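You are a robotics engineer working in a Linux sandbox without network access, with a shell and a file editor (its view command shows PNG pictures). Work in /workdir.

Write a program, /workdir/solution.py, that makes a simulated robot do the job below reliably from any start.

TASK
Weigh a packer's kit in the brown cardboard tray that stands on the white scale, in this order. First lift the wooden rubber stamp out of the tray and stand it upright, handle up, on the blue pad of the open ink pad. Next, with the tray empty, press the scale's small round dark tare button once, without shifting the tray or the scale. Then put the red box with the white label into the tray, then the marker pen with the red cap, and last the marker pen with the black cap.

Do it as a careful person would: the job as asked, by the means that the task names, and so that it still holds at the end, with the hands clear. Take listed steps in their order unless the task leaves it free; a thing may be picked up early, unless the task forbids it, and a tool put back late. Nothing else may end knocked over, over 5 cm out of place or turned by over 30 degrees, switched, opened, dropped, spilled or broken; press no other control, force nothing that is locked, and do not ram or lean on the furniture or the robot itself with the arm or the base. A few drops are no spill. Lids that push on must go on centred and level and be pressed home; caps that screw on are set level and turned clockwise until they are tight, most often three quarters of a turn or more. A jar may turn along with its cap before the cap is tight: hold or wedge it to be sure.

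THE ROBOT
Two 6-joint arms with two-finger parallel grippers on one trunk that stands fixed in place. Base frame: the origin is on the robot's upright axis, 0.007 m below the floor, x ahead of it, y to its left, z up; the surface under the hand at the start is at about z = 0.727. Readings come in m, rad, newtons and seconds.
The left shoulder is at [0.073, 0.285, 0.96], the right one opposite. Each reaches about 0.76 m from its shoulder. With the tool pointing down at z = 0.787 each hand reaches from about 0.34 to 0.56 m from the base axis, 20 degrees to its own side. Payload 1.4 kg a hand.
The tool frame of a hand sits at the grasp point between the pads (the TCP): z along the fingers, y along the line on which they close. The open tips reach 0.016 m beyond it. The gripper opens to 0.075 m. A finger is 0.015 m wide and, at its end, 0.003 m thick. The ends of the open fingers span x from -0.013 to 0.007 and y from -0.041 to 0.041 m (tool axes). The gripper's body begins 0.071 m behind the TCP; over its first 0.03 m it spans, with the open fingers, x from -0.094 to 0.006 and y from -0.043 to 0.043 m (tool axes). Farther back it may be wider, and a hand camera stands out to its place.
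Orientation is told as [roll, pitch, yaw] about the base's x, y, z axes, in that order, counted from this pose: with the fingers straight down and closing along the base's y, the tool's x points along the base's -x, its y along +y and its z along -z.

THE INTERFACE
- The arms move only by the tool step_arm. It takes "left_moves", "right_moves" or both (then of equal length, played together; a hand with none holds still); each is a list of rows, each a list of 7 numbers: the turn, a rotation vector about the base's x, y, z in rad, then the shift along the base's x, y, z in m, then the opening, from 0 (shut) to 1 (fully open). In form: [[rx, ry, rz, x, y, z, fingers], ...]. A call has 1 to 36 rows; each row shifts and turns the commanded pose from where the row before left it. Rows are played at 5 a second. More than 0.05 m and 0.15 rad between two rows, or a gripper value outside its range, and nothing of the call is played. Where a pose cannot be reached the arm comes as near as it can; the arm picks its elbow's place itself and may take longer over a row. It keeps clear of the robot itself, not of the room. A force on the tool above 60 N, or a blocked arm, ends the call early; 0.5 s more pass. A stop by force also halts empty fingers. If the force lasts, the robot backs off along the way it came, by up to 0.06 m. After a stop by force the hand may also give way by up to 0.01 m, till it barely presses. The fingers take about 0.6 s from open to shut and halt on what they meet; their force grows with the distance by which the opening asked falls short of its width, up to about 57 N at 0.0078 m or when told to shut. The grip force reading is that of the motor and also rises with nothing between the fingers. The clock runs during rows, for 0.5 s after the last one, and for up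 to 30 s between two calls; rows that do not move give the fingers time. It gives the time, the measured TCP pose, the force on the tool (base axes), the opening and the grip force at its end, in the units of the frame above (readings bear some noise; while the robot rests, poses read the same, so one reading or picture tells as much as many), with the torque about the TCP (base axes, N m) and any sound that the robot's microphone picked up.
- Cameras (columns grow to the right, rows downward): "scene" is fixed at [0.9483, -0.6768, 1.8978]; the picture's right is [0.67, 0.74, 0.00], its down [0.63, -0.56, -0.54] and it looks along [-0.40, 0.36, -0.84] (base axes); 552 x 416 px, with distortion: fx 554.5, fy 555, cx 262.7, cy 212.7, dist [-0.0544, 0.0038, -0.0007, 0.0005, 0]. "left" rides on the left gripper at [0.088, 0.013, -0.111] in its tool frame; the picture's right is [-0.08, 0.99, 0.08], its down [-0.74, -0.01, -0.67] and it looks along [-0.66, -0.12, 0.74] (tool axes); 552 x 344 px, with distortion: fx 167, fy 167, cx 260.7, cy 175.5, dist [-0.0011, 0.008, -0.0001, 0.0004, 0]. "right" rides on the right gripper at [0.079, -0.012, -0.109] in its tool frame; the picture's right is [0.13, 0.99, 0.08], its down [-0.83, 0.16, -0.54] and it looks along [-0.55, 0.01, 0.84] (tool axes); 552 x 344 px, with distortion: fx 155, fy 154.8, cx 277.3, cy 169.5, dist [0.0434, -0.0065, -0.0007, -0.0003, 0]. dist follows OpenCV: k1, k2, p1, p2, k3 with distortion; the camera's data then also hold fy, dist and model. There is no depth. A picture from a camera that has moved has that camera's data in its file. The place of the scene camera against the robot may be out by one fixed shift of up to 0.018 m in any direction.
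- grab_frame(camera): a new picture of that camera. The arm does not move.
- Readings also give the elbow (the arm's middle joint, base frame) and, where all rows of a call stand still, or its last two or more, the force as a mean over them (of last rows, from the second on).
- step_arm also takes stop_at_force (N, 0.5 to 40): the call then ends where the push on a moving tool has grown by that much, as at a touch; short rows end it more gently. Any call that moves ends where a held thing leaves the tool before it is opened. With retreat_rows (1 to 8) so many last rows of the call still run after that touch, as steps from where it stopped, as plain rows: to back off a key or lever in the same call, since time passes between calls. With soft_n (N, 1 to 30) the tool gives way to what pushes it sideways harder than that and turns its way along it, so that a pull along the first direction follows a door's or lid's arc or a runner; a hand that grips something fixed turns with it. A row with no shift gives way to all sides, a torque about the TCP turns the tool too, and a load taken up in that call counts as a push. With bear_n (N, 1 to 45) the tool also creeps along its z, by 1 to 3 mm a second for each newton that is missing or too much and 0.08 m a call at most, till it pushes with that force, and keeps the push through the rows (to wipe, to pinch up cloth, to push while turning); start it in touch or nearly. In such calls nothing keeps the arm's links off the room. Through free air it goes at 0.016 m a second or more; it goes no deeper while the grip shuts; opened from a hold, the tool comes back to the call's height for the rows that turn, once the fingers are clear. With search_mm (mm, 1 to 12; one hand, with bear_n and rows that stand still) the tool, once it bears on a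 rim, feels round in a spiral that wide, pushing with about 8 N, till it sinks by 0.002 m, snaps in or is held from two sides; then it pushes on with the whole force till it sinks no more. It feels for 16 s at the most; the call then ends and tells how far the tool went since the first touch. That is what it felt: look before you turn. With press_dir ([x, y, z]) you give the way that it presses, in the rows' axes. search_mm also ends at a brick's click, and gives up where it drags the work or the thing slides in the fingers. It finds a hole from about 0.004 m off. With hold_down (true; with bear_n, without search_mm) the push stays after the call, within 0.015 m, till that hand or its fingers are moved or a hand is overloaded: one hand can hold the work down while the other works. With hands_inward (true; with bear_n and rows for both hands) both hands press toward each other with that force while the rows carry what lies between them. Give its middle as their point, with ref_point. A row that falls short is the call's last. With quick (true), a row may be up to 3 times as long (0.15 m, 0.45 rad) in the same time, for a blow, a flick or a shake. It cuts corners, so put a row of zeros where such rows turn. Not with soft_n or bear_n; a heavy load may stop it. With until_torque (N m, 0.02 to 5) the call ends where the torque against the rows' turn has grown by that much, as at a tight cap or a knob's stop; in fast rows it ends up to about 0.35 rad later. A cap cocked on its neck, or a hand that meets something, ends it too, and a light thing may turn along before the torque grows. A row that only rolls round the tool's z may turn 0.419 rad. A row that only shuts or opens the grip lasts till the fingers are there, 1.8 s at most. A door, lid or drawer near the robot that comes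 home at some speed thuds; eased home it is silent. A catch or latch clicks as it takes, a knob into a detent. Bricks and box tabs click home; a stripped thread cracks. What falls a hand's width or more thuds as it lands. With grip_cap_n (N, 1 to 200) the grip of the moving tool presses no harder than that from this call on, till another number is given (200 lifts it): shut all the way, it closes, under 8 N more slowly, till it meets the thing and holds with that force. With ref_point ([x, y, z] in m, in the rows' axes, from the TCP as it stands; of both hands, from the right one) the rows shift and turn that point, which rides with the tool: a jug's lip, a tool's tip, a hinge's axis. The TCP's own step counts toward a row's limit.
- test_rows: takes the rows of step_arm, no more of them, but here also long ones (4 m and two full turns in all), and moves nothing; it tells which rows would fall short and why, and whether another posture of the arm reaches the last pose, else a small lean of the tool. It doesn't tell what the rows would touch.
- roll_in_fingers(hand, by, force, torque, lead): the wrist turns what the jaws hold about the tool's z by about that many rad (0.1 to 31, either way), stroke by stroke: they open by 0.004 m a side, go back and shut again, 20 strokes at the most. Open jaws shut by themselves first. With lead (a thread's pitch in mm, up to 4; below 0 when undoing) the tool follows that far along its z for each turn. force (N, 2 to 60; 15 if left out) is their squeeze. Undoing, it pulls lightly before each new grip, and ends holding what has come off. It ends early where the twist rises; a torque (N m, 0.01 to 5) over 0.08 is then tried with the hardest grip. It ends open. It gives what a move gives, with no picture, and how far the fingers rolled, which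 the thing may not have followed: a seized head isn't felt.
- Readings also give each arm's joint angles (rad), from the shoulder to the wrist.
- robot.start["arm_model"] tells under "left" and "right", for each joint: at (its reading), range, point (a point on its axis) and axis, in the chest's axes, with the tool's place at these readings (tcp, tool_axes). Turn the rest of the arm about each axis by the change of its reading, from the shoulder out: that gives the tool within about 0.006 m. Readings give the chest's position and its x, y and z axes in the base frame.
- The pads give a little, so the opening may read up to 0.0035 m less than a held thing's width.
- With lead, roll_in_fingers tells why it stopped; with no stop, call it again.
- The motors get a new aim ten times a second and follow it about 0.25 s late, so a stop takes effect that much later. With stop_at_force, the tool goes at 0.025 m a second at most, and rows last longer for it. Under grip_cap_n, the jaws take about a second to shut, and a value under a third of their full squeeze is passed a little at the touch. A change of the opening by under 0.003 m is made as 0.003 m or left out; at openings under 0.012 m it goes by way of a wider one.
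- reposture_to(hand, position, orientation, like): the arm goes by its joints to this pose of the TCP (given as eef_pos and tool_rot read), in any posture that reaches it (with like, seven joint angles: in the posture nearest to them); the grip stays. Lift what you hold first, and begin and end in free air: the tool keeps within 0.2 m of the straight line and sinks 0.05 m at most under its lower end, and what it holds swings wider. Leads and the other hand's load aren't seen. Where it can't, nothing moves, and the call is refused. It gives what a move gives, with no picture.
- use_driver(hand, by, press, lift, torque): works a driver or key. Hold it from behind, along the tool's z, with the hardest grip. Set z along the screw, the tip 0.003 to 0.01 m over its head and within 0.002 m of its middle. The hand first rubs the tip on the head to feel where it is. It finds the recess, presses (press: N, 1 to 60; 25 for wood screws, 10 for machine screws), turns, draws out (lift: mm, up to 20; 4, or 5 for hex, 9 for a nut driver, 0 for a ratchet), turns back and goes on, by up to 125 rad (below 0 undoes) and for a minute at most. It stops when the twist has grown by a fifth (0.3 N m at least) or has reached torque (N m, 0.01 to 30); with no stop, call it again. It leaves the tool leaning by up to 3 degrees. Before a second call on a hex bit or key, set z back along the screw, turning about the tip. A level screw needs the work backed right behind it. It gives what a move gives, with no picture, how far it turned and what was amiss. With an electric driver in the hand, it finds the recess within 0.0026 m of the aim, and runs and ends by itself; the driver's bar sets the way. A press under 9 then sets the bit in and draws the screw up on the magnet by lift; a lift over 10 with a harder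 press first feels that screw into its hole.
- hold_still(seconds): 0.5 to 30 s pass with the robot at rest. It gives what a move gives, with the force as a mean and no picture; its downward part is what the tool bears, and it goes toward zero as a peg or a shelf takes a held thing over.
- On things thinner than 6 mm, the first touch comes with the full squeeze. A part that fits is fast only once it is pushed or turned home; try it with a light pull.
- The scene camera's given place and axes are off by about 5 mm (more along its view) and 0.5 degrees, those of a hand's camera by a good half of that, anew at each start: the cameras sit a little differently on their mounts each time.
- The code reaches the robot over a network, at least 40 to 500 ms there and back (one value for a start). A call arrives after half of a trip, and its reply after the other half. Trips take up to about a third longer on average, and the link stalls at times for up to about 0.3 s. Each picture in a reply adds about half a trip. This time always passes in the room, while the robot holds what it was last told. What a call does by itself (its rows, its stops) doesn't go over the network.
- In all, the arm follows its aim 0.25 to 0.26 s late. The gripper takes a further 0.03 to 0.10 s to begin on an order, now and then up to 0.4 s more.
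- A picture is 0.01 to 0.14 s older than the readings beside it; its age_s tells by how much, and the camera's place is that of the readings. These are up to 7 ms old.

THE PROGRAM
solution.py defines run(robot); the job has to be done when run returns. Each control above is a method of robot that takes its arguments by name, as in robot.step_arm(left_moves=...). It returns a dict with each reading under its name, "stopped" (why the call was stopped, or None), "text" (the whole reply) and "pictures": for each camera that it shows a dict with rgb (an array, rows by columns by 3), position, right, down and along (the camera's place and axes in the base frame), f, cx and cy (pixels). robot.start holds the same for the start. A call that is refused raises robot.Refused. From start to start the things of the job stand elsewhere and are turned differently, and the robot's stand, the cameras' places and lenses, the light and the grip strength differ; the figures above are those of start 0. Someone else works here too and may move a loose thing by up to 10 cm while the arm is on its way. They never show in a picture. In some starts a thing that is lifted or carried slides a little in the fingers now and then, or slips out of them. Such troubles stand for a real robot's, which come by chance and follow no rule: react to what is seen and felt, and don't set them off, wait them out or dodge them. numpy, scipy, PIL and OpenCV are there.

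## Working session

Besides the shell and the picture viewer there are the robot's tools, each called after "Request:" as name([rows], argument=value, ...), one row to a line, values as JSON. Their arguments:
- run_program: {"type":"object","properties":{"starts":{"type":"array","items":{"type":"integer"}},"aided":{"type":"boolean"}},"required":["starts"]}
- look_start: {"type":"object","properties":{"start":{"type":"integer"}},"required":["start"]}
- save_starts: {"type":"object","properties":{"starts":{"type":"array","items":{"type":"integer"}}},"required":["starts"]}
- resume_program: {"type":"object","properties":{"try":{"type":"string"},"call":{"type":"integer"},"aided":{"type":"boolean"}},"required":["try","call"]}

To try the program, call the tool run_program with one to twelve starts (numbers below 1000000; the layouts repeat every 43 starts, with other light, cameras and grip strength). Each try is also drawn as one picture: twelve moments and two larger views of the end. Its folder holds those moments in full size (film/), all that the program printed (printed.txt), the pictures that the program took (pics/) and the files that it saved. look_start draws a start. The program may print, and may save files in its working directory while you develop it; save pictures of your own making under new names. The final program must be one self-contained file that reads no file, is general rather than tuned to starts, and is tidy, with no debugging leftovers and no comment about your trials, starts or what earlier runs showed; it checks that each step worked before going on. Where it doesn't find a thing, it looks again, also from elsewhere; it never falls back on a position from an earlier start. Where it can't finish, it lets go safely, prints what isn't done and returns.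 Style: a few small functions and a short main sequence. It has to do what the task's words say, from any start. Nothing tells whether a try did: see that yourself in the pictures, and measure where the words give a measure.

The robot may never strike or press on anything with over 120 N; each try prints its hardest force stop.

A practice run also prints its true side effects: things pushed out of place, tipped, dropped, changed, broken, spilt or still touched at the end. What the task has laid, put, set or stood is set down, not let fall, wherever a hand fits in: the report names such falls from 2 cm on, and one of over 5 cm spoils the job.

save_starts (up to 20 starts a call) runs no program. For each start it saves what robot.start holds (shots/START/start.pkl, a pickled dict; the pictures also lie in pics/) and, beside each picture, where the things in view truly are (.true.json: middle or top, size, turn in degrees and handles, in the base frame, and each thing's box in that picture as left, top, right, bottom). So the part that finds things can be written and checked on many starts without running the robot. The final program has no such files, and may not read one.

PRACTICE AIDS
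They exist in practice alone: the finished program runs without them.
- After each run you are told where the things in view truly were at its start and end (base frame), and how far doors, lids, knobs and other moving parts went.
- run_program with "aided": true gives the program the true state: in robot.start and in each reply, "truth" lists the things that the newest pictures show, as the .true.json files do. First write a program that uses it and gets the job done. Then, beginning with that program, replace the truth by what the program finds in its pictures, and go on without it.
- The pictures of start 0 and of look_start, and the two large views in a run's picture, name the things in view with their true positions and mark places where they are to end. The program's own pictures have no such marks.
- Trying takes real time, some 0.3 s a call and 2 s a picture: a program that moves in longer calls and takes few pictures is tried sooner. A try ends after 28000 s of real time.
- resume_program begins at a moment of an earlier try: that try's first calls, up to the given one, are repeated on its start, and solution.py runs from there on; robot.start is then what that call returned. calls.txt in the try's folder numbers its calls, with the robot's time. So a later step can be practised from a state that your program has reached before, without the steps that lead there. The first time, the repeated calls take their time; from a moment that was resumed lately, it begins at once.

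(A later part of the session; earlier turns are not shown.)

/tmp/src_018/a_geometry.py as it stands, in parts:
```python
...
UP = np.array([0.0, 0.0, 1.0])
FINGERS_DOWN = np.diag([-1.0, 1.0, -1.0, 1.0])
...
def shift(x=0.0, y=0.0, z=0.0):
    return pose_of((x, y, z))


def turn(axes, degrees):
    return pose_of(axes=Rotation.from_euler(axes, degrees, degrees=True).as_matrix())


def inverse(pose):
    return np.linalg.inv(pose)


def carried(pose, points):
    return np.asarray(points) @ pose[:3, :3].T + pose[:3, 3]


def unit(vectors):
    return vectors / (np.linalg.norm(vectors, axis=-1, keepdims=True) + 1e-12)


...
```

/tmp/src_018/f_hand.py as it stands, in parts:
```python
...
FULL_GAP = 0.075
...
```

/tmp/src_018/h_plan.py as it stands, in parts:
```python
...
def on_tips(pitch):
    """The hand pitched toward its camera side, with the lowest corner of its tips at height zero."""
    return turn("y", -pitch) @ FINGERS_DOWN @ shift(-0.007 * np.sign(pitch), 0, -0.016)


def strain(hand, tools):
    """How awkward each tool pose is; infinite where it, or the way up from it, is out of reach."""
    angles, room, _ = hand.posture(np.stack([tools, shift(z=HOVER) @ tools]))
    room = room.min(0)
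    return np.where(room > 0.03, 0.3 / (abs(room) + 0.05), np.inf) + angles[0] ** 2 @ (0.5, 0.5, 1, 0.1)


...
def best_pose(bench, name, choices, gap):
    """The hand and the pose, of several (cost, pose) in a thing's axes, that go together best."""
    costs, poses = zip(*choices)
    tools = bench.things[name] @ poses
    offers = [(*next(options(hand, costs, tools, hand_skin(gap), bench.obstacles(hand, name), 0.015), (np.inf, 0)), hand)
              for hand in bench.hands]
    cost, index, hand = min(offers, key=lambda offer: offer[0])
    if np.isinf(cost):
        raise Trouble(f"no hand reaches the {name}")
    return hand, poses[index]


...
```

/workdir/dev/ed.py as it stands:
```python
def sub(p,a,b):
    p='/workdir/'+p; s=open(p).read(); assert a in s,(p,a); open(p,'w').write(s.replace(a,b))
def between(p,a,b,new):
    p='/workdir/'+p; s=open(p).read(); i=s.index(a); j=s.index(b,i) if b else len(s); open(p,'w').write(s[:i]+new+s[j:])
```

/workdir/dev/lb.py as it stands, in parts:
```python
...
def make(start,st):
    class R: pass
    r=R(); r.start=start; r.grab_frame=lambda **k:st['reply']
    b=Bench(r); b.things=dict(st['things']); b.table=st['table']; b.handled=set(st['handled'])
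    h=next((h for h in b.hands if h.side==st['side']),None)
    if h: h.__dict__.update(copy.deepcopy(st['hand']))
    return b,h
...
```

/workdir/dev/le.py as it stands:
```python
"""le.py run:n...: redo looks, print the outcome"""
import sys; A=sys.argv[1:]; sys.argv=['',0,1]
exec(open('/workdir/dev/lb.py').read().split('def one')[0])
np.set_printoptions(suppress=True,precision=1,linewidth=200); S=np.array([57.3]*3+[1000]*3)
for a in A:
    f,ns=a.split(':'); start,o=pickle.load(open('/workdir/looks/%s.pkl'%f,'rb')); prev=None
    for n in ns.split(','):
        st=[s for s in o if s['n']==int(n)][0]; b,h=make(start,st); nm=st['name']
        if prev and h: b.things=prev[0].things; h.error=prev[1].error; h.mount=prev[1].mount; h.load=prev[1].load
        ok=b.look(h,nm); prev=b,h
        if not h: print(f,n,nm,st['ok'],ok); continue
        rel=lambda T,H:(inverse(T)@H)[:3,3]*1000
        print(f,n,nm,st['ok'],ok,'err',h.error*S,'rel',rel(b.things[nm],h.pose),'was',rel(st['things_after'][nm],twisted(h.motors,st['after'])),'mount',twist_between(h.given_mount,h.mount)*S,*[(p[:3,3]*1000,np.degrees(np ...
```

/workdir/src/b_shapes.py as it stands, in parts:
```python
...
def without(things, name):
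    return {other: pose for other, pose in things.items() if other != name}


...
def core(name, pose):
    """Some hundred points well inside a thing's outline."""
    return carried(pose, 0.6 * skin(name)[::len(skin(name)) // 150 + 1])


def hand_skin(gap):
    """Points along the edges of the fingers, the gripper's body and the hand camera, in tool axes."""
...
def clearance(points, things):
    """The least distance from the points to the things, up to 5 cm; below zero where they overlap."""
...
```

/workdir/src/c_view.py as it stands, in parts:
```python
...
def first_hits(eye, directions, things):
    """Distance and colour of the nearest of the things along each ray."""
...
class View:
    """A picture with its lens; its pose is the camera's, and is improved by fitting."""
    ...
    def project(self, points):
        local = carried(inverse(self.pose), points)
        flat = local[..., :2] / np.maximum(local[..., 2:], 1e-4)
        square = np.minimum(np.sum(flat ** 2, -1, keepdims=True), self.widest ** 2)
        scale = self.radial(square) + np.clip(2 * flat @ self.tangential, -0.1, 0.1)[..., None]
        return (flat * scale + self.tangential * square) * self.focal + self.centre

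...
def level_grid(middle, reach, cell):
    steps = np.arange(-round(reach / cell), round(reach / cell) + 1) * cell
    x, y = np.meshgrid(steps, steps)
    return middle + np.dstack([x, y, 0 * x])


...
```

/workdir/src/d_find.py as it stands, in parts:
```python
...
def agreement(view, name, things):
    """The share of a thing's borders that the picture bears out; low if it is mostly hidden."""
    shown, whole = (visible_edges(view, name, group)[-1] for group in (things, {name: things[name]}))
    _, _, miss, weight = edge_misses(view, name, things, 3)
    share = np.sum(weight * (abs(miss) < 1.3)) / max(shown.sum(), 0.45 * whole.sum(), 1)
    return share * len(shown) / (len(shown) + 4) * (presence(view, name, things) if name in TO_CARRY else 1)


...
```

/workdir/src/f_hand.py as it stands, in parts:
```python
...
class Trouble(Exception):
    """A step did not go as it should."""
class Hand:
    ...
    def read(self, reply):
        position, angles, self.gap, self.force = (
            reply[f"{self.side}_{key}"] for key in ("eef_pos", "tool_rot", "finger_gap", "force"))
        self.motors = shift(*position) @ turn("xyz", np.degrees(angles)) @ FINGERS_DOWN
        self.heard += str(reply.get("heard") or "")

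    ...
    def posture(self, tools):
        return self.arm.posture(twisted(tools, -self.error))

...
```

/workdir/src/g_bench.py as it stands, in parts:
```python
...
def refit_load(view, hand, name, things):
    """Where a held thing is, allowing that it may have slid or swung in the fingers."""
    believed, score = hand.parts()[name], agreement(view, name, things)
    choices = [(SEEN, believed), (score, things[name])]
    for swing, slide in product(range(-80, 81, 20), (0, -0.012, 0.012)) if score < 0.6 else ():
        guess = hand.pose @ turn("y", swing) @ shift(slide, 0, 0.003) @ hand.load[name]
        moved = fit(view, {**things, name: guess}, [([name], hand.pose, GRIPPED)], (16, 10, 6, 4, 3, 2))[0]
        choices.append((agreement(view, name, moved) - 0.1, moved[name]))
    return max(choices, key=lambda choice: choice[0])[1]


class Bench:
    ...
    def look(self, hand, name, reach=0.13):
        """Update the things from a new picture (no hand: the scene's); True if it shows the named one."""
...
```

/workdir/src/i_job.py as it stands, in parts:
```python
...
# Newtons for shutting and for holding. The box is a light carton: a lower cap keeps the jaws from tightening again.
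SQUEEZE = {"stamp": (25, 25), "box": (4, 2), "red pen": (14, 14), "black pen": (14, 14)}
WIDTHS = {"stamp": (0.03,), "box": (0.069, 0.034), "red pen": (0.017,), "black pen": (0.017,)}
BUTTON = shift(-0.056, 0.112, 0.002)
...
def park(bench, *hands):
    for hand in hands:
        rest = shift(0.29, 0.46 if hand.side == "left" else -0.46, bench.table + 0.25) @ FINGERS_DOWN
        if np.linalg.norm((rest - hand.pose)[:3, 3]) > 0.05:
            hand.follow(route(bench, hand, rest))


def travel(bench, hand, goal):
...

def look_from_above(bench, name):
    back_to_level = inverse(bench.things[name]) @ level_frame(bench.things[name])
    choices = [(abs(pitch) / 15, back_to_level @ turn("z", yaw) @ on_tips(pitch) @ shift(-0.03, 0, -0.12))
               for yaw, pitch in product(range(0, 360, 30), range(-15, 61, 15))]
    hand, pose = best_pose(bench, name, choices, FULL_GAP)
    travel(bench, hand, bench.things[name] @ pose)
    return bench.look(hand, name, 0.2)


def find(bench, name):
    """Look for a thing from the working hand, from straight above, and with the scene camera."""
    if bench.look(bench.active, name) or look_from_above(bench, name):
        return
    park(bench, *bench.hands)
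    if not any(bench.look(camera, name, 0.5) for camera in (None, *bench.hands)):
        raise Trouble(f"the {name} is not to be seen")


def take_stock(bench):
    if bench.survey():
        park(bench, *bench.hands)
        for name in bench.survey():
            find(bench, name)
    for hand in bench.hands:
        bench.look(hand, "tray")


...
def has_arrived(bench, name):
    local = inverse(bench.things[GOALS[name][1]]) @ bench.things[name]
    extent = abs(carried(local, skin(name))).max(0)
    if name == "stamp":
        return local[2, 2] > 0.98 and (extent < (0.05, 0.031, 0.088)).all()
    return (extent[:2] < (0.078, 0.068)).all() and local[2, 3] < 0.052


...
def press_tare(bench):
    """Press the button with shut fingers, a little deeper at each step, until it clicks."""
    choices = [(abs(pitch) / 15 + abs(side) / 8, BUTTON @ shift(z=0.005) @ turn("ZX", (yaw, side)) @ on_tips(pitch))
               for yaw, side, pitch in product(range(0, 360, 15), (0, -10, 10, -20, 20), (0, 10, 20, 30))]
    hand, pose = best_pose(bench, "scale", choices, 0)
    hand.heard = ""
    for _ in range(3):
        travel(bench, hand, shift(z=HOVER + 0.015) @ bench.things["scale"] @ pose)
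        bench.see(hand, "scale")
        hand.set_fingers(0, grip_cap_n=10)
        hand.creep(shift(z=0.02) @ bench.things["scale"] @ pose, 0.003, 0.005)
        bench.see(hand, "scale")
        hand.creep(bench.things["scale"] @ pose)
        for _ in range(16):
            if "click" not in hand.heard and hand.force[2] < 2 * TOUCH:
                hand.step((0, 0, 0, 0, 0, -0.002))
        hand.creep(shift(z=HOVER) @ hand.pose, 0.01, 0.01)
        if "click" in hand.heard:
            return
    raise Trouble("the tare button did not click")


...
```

```bash
cd /workdir/dev && export OMP_NUM_THREADS=1 OPENBLAS_NUM_THREADS=1 && python - <<'E'
from ed import *
between('src/i_job.py','def look_from_above','def find','''def look_from_above(bench, name):
    hand, pose = best_pose(bench, name, viewpoints(bench, name), FULL_GAP)
    travel(bench, hand, pose)
    return bench.look(hand, name, 0.2)


''')
sub('src/h_plan.py','''of several (cost, pose) in a thing's axes, that go together best."""
    costs, poses = zip(*choices)
    tools = bench.things[name] @ poses
''','''of several (cost, pose) at a thing, that go together best."""
    costs, tools = (np.array(column) for column in zip(*choices))
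''')
sub('src/h_plan.py','return hand, poses[index]','return hand, tools[index]')
sub('src/h_plan.py','''def strain(''','''def viewpoints(bench, name):
    """Tool poses, as (cost, pose), from which a hand's camera looks down on a thing."""
    middle, points = bench.things[name][:3, 3], core(name, bench.things[name])
    stances = np.array([turn("ZXY", angles) @ FINGERS_DOWN
                        for angles in product(range(-120, 121, 30), range(-45, 46, 15), range(-45, 16, 15))])
    choices = []
    for eye in level_grid(middle + 0.24 * UP, 0.16, 0.04).reshape(-1, 3):
        depth = first_hits(eye, unit(points - eye), without(bench.things, name))[0]
        hidden = np.mean(depth < np.linalg.norm(points - eye, axis=1))
        x, y, z = (unit(middle - eye) @ stances[:, :3, :3]).T
        off_centre = (np.arctan2(x, z) / 0.25 + 1) ** 2 + (np.arcsin(y) / 0.7) ** 2
        choices += [(8 * hidden + 10 * np.linalg.norm((eye - middle)[:2]) + 2 * off,
                     shift(*eye) @ stance @ shift(*-bench.active.mount[:3, 3]))
                    for off, stance in zip(off_centre, stances) if off < 1]
    return choices


def strain(''')
between('src/i_job.py','    choices = [(abs(pitch) / 15 + abs(side) / 8','    hand.heard = ""','''    button = bench.things["scale"] @ BUTTON @ shift(z=0.005)
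    choices = [(abs(pitch) / 15 + abs(side) / 8, button @ turn("ZX", (yaw, side)) @ on_tips(pitch))
               for yaw, side, pitch in product(range(0, 360, 15), (0, -10, 10, -20, 20), (0, 10, 20, 30))]
    hand, tool = best_pose(bench, "scale", choices, 0)
    pose = inverse(bench.things["scale"]) @ tool
''')
sub('src/i_job.py','"red pen": (14, 14), "black pen": (14, 14)','"red pen": (20, 20), "black pen": (20, 20)')
E
python le.py 018_start28:194,197,199,202 018_start28:156,158,160,163 018_start35:153,157,160,166 | sed -e 's/ rel.*mount \[[^]]*\]//'
```

```text
018_start28 194 tray True True err [ 1.1 -1.7 -1.9  4.3  5.1 -3.9] (array([-26.7,  -1.7,  40.3]), np.float64(-41.0))
018_start28 197 tray True True err [ 1.  -1.7 -2.   6.5  4.  -6.2] (array([-27. ,  -2.3,  41.8]), np.float64(-41.0))
018_start28 199 tray True True err [ 0.8 -1.6 -0.8  4.8  5.6 -6. ] (array([-28. ,  -2.3,  42.9]), np.float64(-41.0))
018_start28 202 tray True True err [ 0.5 -1.5 -0.8  6.3  8.3 -6.5] (array([-27.8,  -2.4,  43.6]), np.float64(-42.0))
018_start28 156 tray True True err [-1.  -0.8 -0.1  2.4  3.5 -4. ] (array([ 4.9,  0.4, 14.3]), np.float64(-39.0))
018_start28 158 tray True True err [-1.1 -0.8 -0.3  1.2  2.3 -4.1] (array([ 5.2,  0.5, 14. ]), np.float64(-39.0))
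018_start28 160 tray True True err [-1.  -0.7 -0.5  2.8 -0.8 -4.1] (array([ 5.2,  0.4, 13.9]), np.float64(-39.0))
018_start28 163 tray True True err [-1.  -0.8 -0.2  1.8  0.8 -3.6] (array([ 5.3,  0.4, 13.9]), np.float64(-39.0))
018_start35 153 tray True True err [ -2.   -0.1   1.4 -10.9  -8.5   2.3] (array([7.3, 0.4, 9.8]), np.float64(-11.0))
018_start35 157 tray True True err [ -2.   -0.1   1.2 -11.8 -10.4   1.5] (array([ 4.1, -1.1, 26. ]), np.float64(0.0))
018_start35 160 tray True True err [ -1.9  -0.2   1.2 -12.  -11.1   2. ] (array([ 6.2,  0.5, 13.1]), np.float64(-10.0))
018_start35 166 tray True True err [ -1.9  -0.1   1.3 -10.6  -9.5   0.9] (array([9.2, 0.5, 8.7]), np.float64(-11.0))
```

```bash
cd /workdir/dev && export OMP_NUM_THREADS=1 OPENBLAS_NUM_THREADS=1 && python - <<'E'
from ed import *
sub('src/g_bench.py','''        choices.append((agreement(view, name, moved) - 0.1, moved[name]))
''','''        if clearance(carried(hand.pose, hand_skin(0)), {name: moved[name]}) < -0.002:  # still between the fingers
            choices.append((agreement(view, name, moved) - 0.1, moved[name]))
''')
between('src/i_job.py','def find','def take_stock','''def find(bench, name):
    """Look for a thing from the working hand, from above, and with all cameras while the hands are away."""
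    if bench.look(bench.active, name):
        return
    with suppress(Trouble):
        if look_from_above(bench, name):
            return
    park(bench, *bench.hands)
    if not any(bench.look(camera, name, 0.5) for camera in (None, *bench.hands)):
        if "pen" not in name or not has_arrived(bench, name):
            raise Trouble(f"the {name} is not to be seen")
        print(f"The {name} was let go inside the tray and shows nowhere else, so it lies hidden there.")


''')
E
cat > /tmp/v.py <<'E'
import sys; sys.argv=['',0,1]
exec(open('/workdir/dev/lb.py').read().split('def one')[0])
np.set_printoptions(suppress=True,precision=2,linewidth=200)
for f in ('018_start35','018_start28','018_start10','018_start2'):
    start,o=pickle.load(open('/workdir/looks/%s.pkl'%f,'rb'))
    for st,ns in ((o[-1],('black pen','stamp')),(o[0],('red pen','box'))):
      b,h=make(start,st)
      for n in ns:
        t=time.time(); c=viewpoints(b,n)
        try: h,p=best_pose(b,n,c,FULL_GAP)
        except Trouble as e: print(f,n,e); continue
        v=View(start['pictures'][h.side]); v.pose=p@h.mount
        print(f,n,len(c),h.side,v.eye-b.things[n][:3,3],v.project(b.things[n][:3,3]).round(),np.degrees(h.posture(p)[0]).round(),'%.1fs'%(time.time()-t))
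E
python /tmp/v.py; ./build.sh
```

```text
018_start35 black pen 3486 right [-0.05 -0.    0.24] [207.  97.] [ 12.  31.  10. -97.] 0.1s
018_start35 stamp 3486 left [0.   0.   0.24] [286. 106.] [  7.  -2. -15.  83.] 0.1s
018_start35 red pen 3486 right [-0.16  0.08  0.23] [238. 106.] [ -7.  45.   5. -85.] 0.1s
018_start35 box 3486 right [-0.01 -0.    0.24] [275. 109.] [-20.  -5.  14. -69.] 0.1s
018_start28 black pen 3486 right [-0.01 -0.    0.23] [223.  51.] [  18.   19.   10. -108.] 0.1s
018_start28 stamp 3486 left [0.   0.   0.24] [297.  96.] [  5.  -1. -15.  85.] 0.1s
018_start28 red pen 3486 right [-0.17 -0.    0.23] [304.  65.] [ -7.  28.  18. -84.] 0.1s
018_start28 box 3486 right [-0.01 -0.    0.24] [291.  63.] [ -7.  -2.  15. -83.] 0.1s
018_start10 black pen 3486 left [-0.04  0.    0.24] [310.  79.] [-10.  17. -12. 100.] 0.1s
018_start10 stamp 3486 left [0.   0.   0.24] [290.  82.] [-22.   2.  15. -99.] 0.1s
018_start10 red pen 3486 right [-0.05 -0.    0.23] [273.  95.] [  4.  16.  14. -94.] 0.1s
018_start10 box 3486 right [-0.02 -0.    0.24] [292.  98.] [-14.  -4.  15. -76.] 0.1s
018_start2 black pen 3486 right [-0.02 -0.01  0.24] [214. 100.] [ 25.  14.  16. -85.] 0.1s
018_start2 stamp 3486 left [ 0.   -0.    0.24] [273. 105.] [ 15.  -4. -14.  74.] 0.1s
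018_start2 red pen 3486 right [-0.1   0.    0.23] [226. 100.] [ -4.  29.  17. -87.] 0.1s
018_start2 box 3486 right [-0.02  0.    0.24] [265. 102.] [-15.  -4.  15. -75.] 0.1s
```

Request:
run_program(starts=[15,13,19,30,33,34,36,12])

```text
start 15: the program ran to its end; ended at 403 s after 255 calls; force stops 0; side effects: marker pen was let fall 3 cm into its place; picture: runs/019_start15/film.png
truly, at the start (base frame, m): rubber stamp middle [0.477, 0.029, 0.788], turned 49.0 degrees; ink pad top [0.53, 0.242, 0.741], turned -10.0 degrees; packing scale tare button middle [0.356, 0.06, 0.746], slid to -0.0 (shut 0.0, open 0.002); sealed box of zip bags middle [0.239, -0.147, 0.745], turned 109.0 degrees; packing tray middle [0.477, 0.029, 0.77], turned 49.0 degrees; marker pen middle [0.554, -0.253, 0.736], turned 65.0 degrees; marker pen middle [0.694, 0.005, 0.736], turned 145.0 degrees; packing scale middle [0.457, 0.046, 0.736], turned -131.0 degrees; ink pad middle [0.536, 0.278, 0.735], turned -10.0 degrees; wooden bench dog middle [0.271, -0.492, 0.75], turned 49.0 degrees
truly, at the end (base frame, m): rubber stamp middle [0.531, 0.242, 0.78], turned -10.0 degrees; ink pad top [0.53, 0.242, 0.741], turned -10.0 degrees; packing scale tare button middle [0.356, 0.06, 0.746], slid to -0.0 (shut 0.0, open 0.002); sealed box of zip bags middle [0.464, 0.04, 0.767], turned -41.0 degrees; packing tray middle [0.476, 0.03, 0.77], turned 49.0 degrees; marker pen middle [0.512, -0.001, 0.757], turned 49.0 degrees; marker pen middle [0.709, 0.037, 0.735], turned 157.0 degrees; wooden bench dog middle [0.271, -0.492, 0.75], turned 49.0 degrees; empty zip bag middle [0.335, -0.555, 0.731]; empty zip bag middle [0.341, -0.558, 0.733]; empty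 zip bag middle [0.348, -0.553, 0.732]; empty zip bag middle [0.351, -0.562, 0.735]; empty zip bag middle [0.369, -0.56, 0.732]; empty zip bag middle [0.367, -0.568, 0.734]; empty zip bag middle [0.369, -0.572, 0.735]; cotton swab middle [0.318, -0.647, 0.772], turned 179.0 degrees
truly, parts that move: packing scale tare button slides from 0 (shut) to 2 (open) mm: -0 at the start, -0 to 1 on the way, -0 at the end
While bringing the red pen: stopped in row 8 (right hand): the held thing left the tool; the commanded pose is now the measured one
While bringing the black pen: the fingers missed the black pen
While bringing the black pen: the black pen cannot be set down as it is held
Lowering the load where it is: stopped in row 5 (right hand): the held thing left the tool; the commanded pose is now the measured one
While bringing the black pen: no hand can take the black pen
While bringing the black pen: no hand can take the black pen
While bringing the black pen: no hand can take the black pen
While bringing the black pen: no hand can take the black pen
While bringing the black pen: no hand can take the black pen
Giving up: the black pen has not got to the tray
Not done: put the black pen into the tray; check the result
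calls 255 robot time 402.9 cpu 47

start 13: the program ran to its end; ended at 331 s after 176 calls; force stops 0; side effects: none; picture: runs/019_start13/film.png
truly, at the start (base frame, m): rubber stamp middle [0.449, -0.129, 0.775], turned 87.0 degrees; ink pad top [0.383, 0.052, 0.728], turned -26.0 degrees; packing scale tare button middle [0.334, -0.177, 0.734], slid to -0.0 (shut 0.0, open 0.002); sealed box of zip bags middle [0.339, -0.324, 0.732], turned -69.0 degrees; packing tray middle [0.449, -0.129, 0.757], turned 87.0 degrees; marker pen middle [0.658, -0.205, 0.724], turned 166.0 degrees; marker pen middle [0.692, 0.147, 0.724], turned -107.0 degrees; ink pad middle [0.399, 0.085, 0.722], turned -26.0 degrees; packing scale middle [0.423, -0.127, 0.723], turned -93.0 degrees
truly, at the end (base frame, m): rubber stamp middle [0.387, 0.055, 0.768], turned 155.0 degrees; ink pad top [0.383, 0.052, 0.729], turned -26.0 degrees; packing scale tare button middle [0.334, -0.177, 0.734], slid to -0.0 (shut 0.0, open 0.002); sealed box of zip bags middle [0.431, -0.133, 0.754], turned -4.0 degrees; packing tray middle [0.448, -0.133, 0.757], turned 85.0 degrees; marker pen middle [0.476, -0.138, 0.745], turned -94.0 degrees; marker pen middle [0.5, -0.141, 0.747], turned -95.0 degrees; packing scale middle [0.423, -0.127, 0.723], turned -93.0 degrees; wooden bench dog middle [0.629, -0.584, 0.737], turned 88.0 degrees
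truly, parts that move: packing scale tare button slides from 0 (shut) to 2 (open) mm: -0 at the start, -0 to 0.9 on the way, -0 at the end
While bringing the box: the box has moved
Done.
calls 176 robot time 323.5 cpu 68

start 19: the program ran to its end; ended at 390 s after 212 calls; force stops 0; side effects: bag box broken; picture: runs/019_start19/film.png
truly, at the start (base frame, m): rubber stamp middle [0.451, 0.035, 0.787], turned 83.0 degrees; ink pad top [0.475, 0.256, 0.74], turned 96.0 degrees; packing scale tare button middle [0.333, -0.007, 0.745], slid to -0.0 (shut 0.0, open 0.002); sealed box of zip bags middle [0.357, -0.164, 0.743], turned -139.0 degrees; packing tray middle [0.451, 0.035, 0.769], turned 83.0 degrees; marker pen middle [0.656, -0.267, 0.735], turned 145.0 degrees; marker pen middle [0.679, 0.101, 0.735], turned -159.0 degrees; packing scale middle [0.425, 0.038, 0.735], turned -97.0 degrees; ink pad middle [0.439, 0.253, 0.734], turned 96.0 degrees
truly, at the end (base frame, m): rubber stamp middle [0.479, 0.257, 0.779], turned 96.0 degrees; ink pad top [0.475, 0.256, 0.74], turned 96.0 degrees; packing scale tare button middle [0.333, -0.007, 0.745], slid to -0.0 (shut 0.0, open 0.002); sealed box of zip bags middle [0.366, -0.14, 0.743], turned -108.0 degrees; packing tray middle [0.451, 0.035, 0.769], turned 83.0 degrees; marker pen middle [0.656, -0.267, 0.735], turned 145.0 degrees; marker pen middle [0.679, 0.101, 0.735], turned -159.0 degrees; ink pad middle [0.439, 0.253, 0.734], turned 96.0 degrees; wooden bench dog middle [0.565, -0.648, 0.749], turned 83.0 degrees
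truly, parts that move: packing scale tare button slides from 0 (shut) to 2 (open) mm: -0 at the start, -0 to 0.9 on the way, -0 at the end
While bringing the box: stopped in row 15 (right hand): the held thing left the tool; the commanded pose is now the measured one
While bringing the box: the fingers did not get down round the box
While bringing the box: the fingers did not get down round the box
While bringing the box: the fingers did not get down round the box
While bringing the box: the fingers missed the box
While bringing the box: the fingers did not get down round the box
While bringing the box: the fingers missed the box
Giving up: the box has not got to the tray
Not done: put the box into the tray; put the red pen into the tray; put the black pen into the tray; check the result
calls 212 robot time 390.0 cpu 84

start 30: the program ran to its end; ended at 334 s after 175 calls; force stops 0; side effects: none; picture: runs/019_start30/film.png
truly, at the start (base frame, m): rubber stamp middle [0.539, 0.014, 0.78], turned 97.0 degrees; ink pad top [0.41, 0.25, 0.733], turned -137.0 degrees; packing scale tare button middle [0.434, -0.053, 0.738], slid to -0.0 (shut 0.0, open 0.002); sealed box of zip bags middle [0.483, -0.26, 0.737], turned -110.0 degrees; packing tray middle [0.539, 0.014, 0.762], turned 97.0 degrees; marker pen middle [0.776, -0.242, 0.728], turned -150.0 degrees; marker pen middle [0.697, 0.196, 0.728], turned -73.0 degrees; ink pad middle [0.435, 0.224, 0.727], turned -137.0 degrees; packing scale middle [0.513, 0.011, 0.728], turned -83.0 degrees
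truly, at the end (base frame, m): rubber stamp middle [0.41, 0.249, 0.772], turned 44.0 degrees; ink pad top [0.41, 0.25, 0.733], turned -137.0 degrees; packing scale tare button middle [0.434, -0.053, 0.738], slid to -0.0 (shut 0.0, open 0.002); sealed box of zip bags middle [0.519, 0.007, 0.759], turned -171.0 degrees; packing tray middle [0.534, 0.009, 0.762], turned 99.0 degrees; marker pen middle [0.567, 0.01, 0.751], turned -81.0 degrees; marker pen middle [0.587, 0.013, 0.751], turned -81.0 degrees; ink pad middle [0.435, 0.224, 0.727], turned -137.0 degrees
truly, parts that move: packing scale tare button slides from 0 (shut) to 2 (open) mm: -0 at the start, -0 to 1.4 on the way, -0 at the end
Done.
calls 175 robot time 328.6 cpu 57

start 33: the program ran to its end; ended at 330 s after 166 calls; force stops 0; side effects: none; picture: runs/019_start33/film.png
truly, at the start (base frame, m): rubber stamp middle [0.461, 0.027, 0.789], turned 53.0 degrees; ink pad top [0.635, 0.152, 0.742], turned 46.0 degrees; packing scale tare button middle [0.338, 0.05, 0.747], slid to -0.0 (shut 0.0, open 0.002); sealed box of zip bags middle [0.374, -0.122, 0.745], turned 19.0 degrees; packing tray middle [0.461, 0.027, 0.771], turned 53.0 degrees; marker pen middle [0.556, -0.271, 0.737], turned -70.0 degrees; marker pen middle [0.655, -0.023, 0.737], turned -54.0 degrees; packing scale middle [0.44, 0.043, 0.737], turned -127.0 degrees
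truly, at the end (base frame, m): rubber stamp middle [0.635, 0.151, 0.781], turned 42.0 degrees; ink pad top [0.635, 0.152, 0.742], turned 46.0 degrees; packing scale tare button middle [0.338, 0.05, 0.747], slid to -0.0 (shut 0.0, open 0.002); sealed box of zip bags middle [0.448, 0.04, 0.767], turned -36.0 degrees; packing tray middle [0.461, 0.027, 0.771], turned 54.0 degrees; marker pen middle [0.492, 0.009, 0.758], turned 55.0 degrees; marker pen middle [0.503, -0.006, 0.76], turned -127.0 degrees; wooden bench dog middle [0.321, -0.603, 0.751], turned 51.0 degrees; empty zip bag middle [0.388, -0.663, 0.732]; empty zip bag middle [0.394, -0.666, 0.734]; empty zip bag middle [0.401, -0.661, 0.733]; empty zip bag middle [0.404, -0.669, 0.735]; empty zip bag middle [0.422, -0.666, 0.733]; empty zip bag middle [0.42, -0.675, 0.735]; empty zip bag middle [0.422, -0.679, 0.736]; empty zip bag middle [0.429, -0.68, 0.734]
truly, parts that move: packing scale tare button slides from 0 (shut) to 2 (open) mm: -0 at the start, -0 to 1.3 on the way, -0 at the end
Done.
calls 166 robot time 323.8 cpu 66

start 34: the program ran to its end; ended at 366 s after 174 calls; force stops 0; side effects: none; picture: runs/019_start34/film.png
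truly, at the start (base frame, m): rubber stamp middle [0.444, -0.133, 0.778], turned 89.0 degrees; ink pad top [0.465, 0.222, 0.731], turned 137.0 degrees; packing scale tare button middle [0.331, -0.187, 0.736], slid to -0.0 (shut 0.0, open 0.002); sealed box of zip bags middle [0.348, -0.343, 0.735], turned 118.0 degrees; packing tray middle [0.444, -0.133, 0.76], turned 89.0 degrees; marker pen middle [0.703, -0.268, 0.726], turned -115.0 degrees; marker pen middle [0.687, 0.041, 0.726], turned 68.0 degrees; packing scale middle [0.418, -0.133, 0.726], turned -91.0 degrees; ink pad middle [0.441, 0.195, 0.725], turned 137.0 degrees
truly, at the end (base frame, m): rubber stamp middle [0.472, 0.221, 0.77], turned 138.0 degrees; ink pad top [0.465, 0.222, 0.731], turned 137.0 degrees; packing scale tare button middle [0.331, -0.187, 0.736], slid to -0.0 (shut 0.0, open 0.002); sealed box of zip bags middle [0.428, -0.132, 0.757], turned 179.0 degrees; packing tray middle [0.445, -0.132, 0.76], turned 90.0 degrees; marker pen middle [0.496, -0.133, 0.749], turned -90.0 degrees; marker pen middle [0.474, -0.129, 0.749], turned 90.0 degrees; ink pad middle [0.441, 0.195, 0.725], turned 137.0 degrees; packing scale middle [0.418, -0.133, 0.726], turned -91.0 degrees; wooden bench dog middle [0.657, -0.559, 0.74], turned 94.0 degrees
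truly, parts that move: packing scale tare button slides from 0 (shut) to 2 (open) mm: -0 at the start, -0 to 1 on the way, -0 at the end
Done.
calls 174 robot time 358.5 cpu 63

start 36: the program ran to its end; ended at 403 s after 204 calls; force stops 0; side effects: none; picture: runs/019_start36/film.png
truly, at the start (base frame, m): rubber stamp middle [0.45, -0.214, 0.771], turned 93.0 degrees; ink pad top [0.435, 0.076, 0.724], turned -64.0 degrees; packing scale tare button middle [0.34, -0.274, 0.729], slid to -0.0 (shut 0.0, open 0.002); sealed box of zip bags middle [0.3, -0.392, 0.728], turned 38.0 degrees; packing tray middle [0.45, -0.214, 0.753], turned 93.0 degrees; marker pen middle [0.635, -0.408, 0.719], turned 53.0 degrees; marker pen middle [0.708, 0.015, 0.719], turned -71.0 degrees; packing scale middle [0.424, -0.216, 0.719], turned -87.0 degrees; ink pad middle [0.467, 0.092, 0.718], turned -64.0 degrees
truly, at the end (base frame, m): rubber stamp middle [0.437, 0.078, 0.763], turned 116.0 degrees; ink pad top [0.435, 0.076, 0.724], turned -64.0 degrees; packing scale tare button middle [0.34, -0.274, 0.729], slid to -0.0 (shut 0.0, open 0.002); sealed box of zip bags middle [0.459, -0.209, 0.75], turned 2.0 degrees; packing tray middle [0.444, -0.209, 0.753], turned 92.0 degrees; marker pen middle [0.394, -0.207, 0.74], turned 90.0 degrees; marker pen middle [0.415, -0.214, 0.742], turned -88.0 degrees; packing scale middle [0.424, -0.216, 0.719], turned -87.0 degrees; wooden bench dog middle [0.605, -0.616, 0.733], turned 86.0 degrees
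truly, parts that move: packing scale tare button slides from 0 (shut) to 2 (open) mm: -0 at the start, -0 to 1.6 on the way, -0 at the end
While bringing the red pen: the red pen has moved
While bringing the red pen: stopped in row 5 (right hand): the held thing left the tool; the commanded pose is now the measured one
Done.
calls 204 robot time 398.2 cpu 75

start 12: the program ran to its end; ended at 336 s after 164 calls; force stops 0; side effects: none; picture: runs/019_start12/film.png
truly, at the start (base frame, m): rubber stamp middle [0.539, -0.07, 0.787], turned 74.0 degrees; ink pad top [0.431, 0.156, 0.74], turned -80.0 degrees; packing scale tare button middle [0.416, -0.091, 0.745], slid to -0.0 (shut 0.0, open 0.002); sealed box of zip bags middle [0.394, -0.347, 0.744], turned 167.0 degrees; packing tray middle [0.539, -0.07, 0.769], turned 74.0 degrees; marker pen middle [0.621, -0.259, 0.735], turned -176.0 degrees; marker pen middle [0.662, 0.055, 0.735], turned -21.0 degrees; ink pad middle [0.467, 0.163, 0.734], turned -80.0 degrees; packing scale middle [0.514, -0.063, 0.735], turned -106.0 degrees
truly, at the end (base frame, m): rubber stamp middle [0.431, 0.158, 0.779], turned 99.0 degrees; ink pad top [0.438, 0.161, 0.74], turned -79.0 degrees; packing scale tare button middle [0.416, -0.091, 0.745], slid to -0.0 (shut 0.0, open 0.002); sealed box of zip bags middle [0.516, -0.061, 0.766], turned 165.0 degrees; packing tray middle [0.538, -0.07, 0.769], turned 74.0 degrees; marker pen middle [0.589, -0.081, 0.758], turned -107.0 degrees; marker pen middle [0.56, -0.074, 0.756], turned -106.0 degrees; ink pad middle [0.474, 0.168, 0.734], turned -79.0 degrees; wooden bench dog middle [0.611, -0.633, 0.749], turned 86.0 degrees
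truly, parts that move: packing scale tare button slides from 0 (shut) to 2 (open) mm: -0 at the start, -0 to 1.2 on the way, -0 at the end
Done.
calls 164 robot time 325.9 cpu 87
```

```bash
cd /workdir; ls; ls src dev runs | head -120; wc -l src/*.py
```

```text
dev
looks
pics
runs
shots
solution.py
src
start0
view
dev:
D.pkl
build.sh
calib.py
calib2.py
calib3.py
calib4.py
calib5.py
calib6.py
calls.py
disp.py
dump.py
e1.py
e2.py
e3.py
e4.py
e5.py
ed.py
exphead.py
exphead2.py
fr.py
fr2.py
gb.py
gf.py
hs.py
lb.py
le.py
lib0.py
lib1.py
lm.py
ls.py
mkexp.sh
mont.py
p1.py
pp.py
pq.py
pr.py
replay.py
summ.py
summ2.py
tail.py
tile.py
tr.sh

runs:
004_start0
005_start19
006_start1
006_start16
006_start7
007_start16
008_start0
009_start0
009_start1
009_start7
010_start0
010_start1
010_start2
010_start3
010_start4
010_start5
010_start6
010_start8
011_start15
012_start0
012_start2
012_start3
012_start5
012_start6
012_start8
013_start2
014_start2
015_start2
016_start2
017_start2
018_start10
018_start13
018_start15
018_start16
018_start2
018_start28
018_start35
018_start5
019_start12
019_start13
019_start15
019_start19
019_start30
019_start33
019_start34
019_start36

src:
a_geometry.py
b_shapes.py
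c_view.py
d_find.py
e_kin.py
f_hand.py
g_bench.py
h_plan.py
i_job.py
   59 src/a_geometry.py
  116 src/b_shapes.py
  133 src/c_view.py
  111 src/d_find.py
   45 src/e_kin.py
  111 src/f_hand.py
  191 src/g_bench.py
  160 src/h_plan.py
  238 src/i_job.py
 1164 total
```

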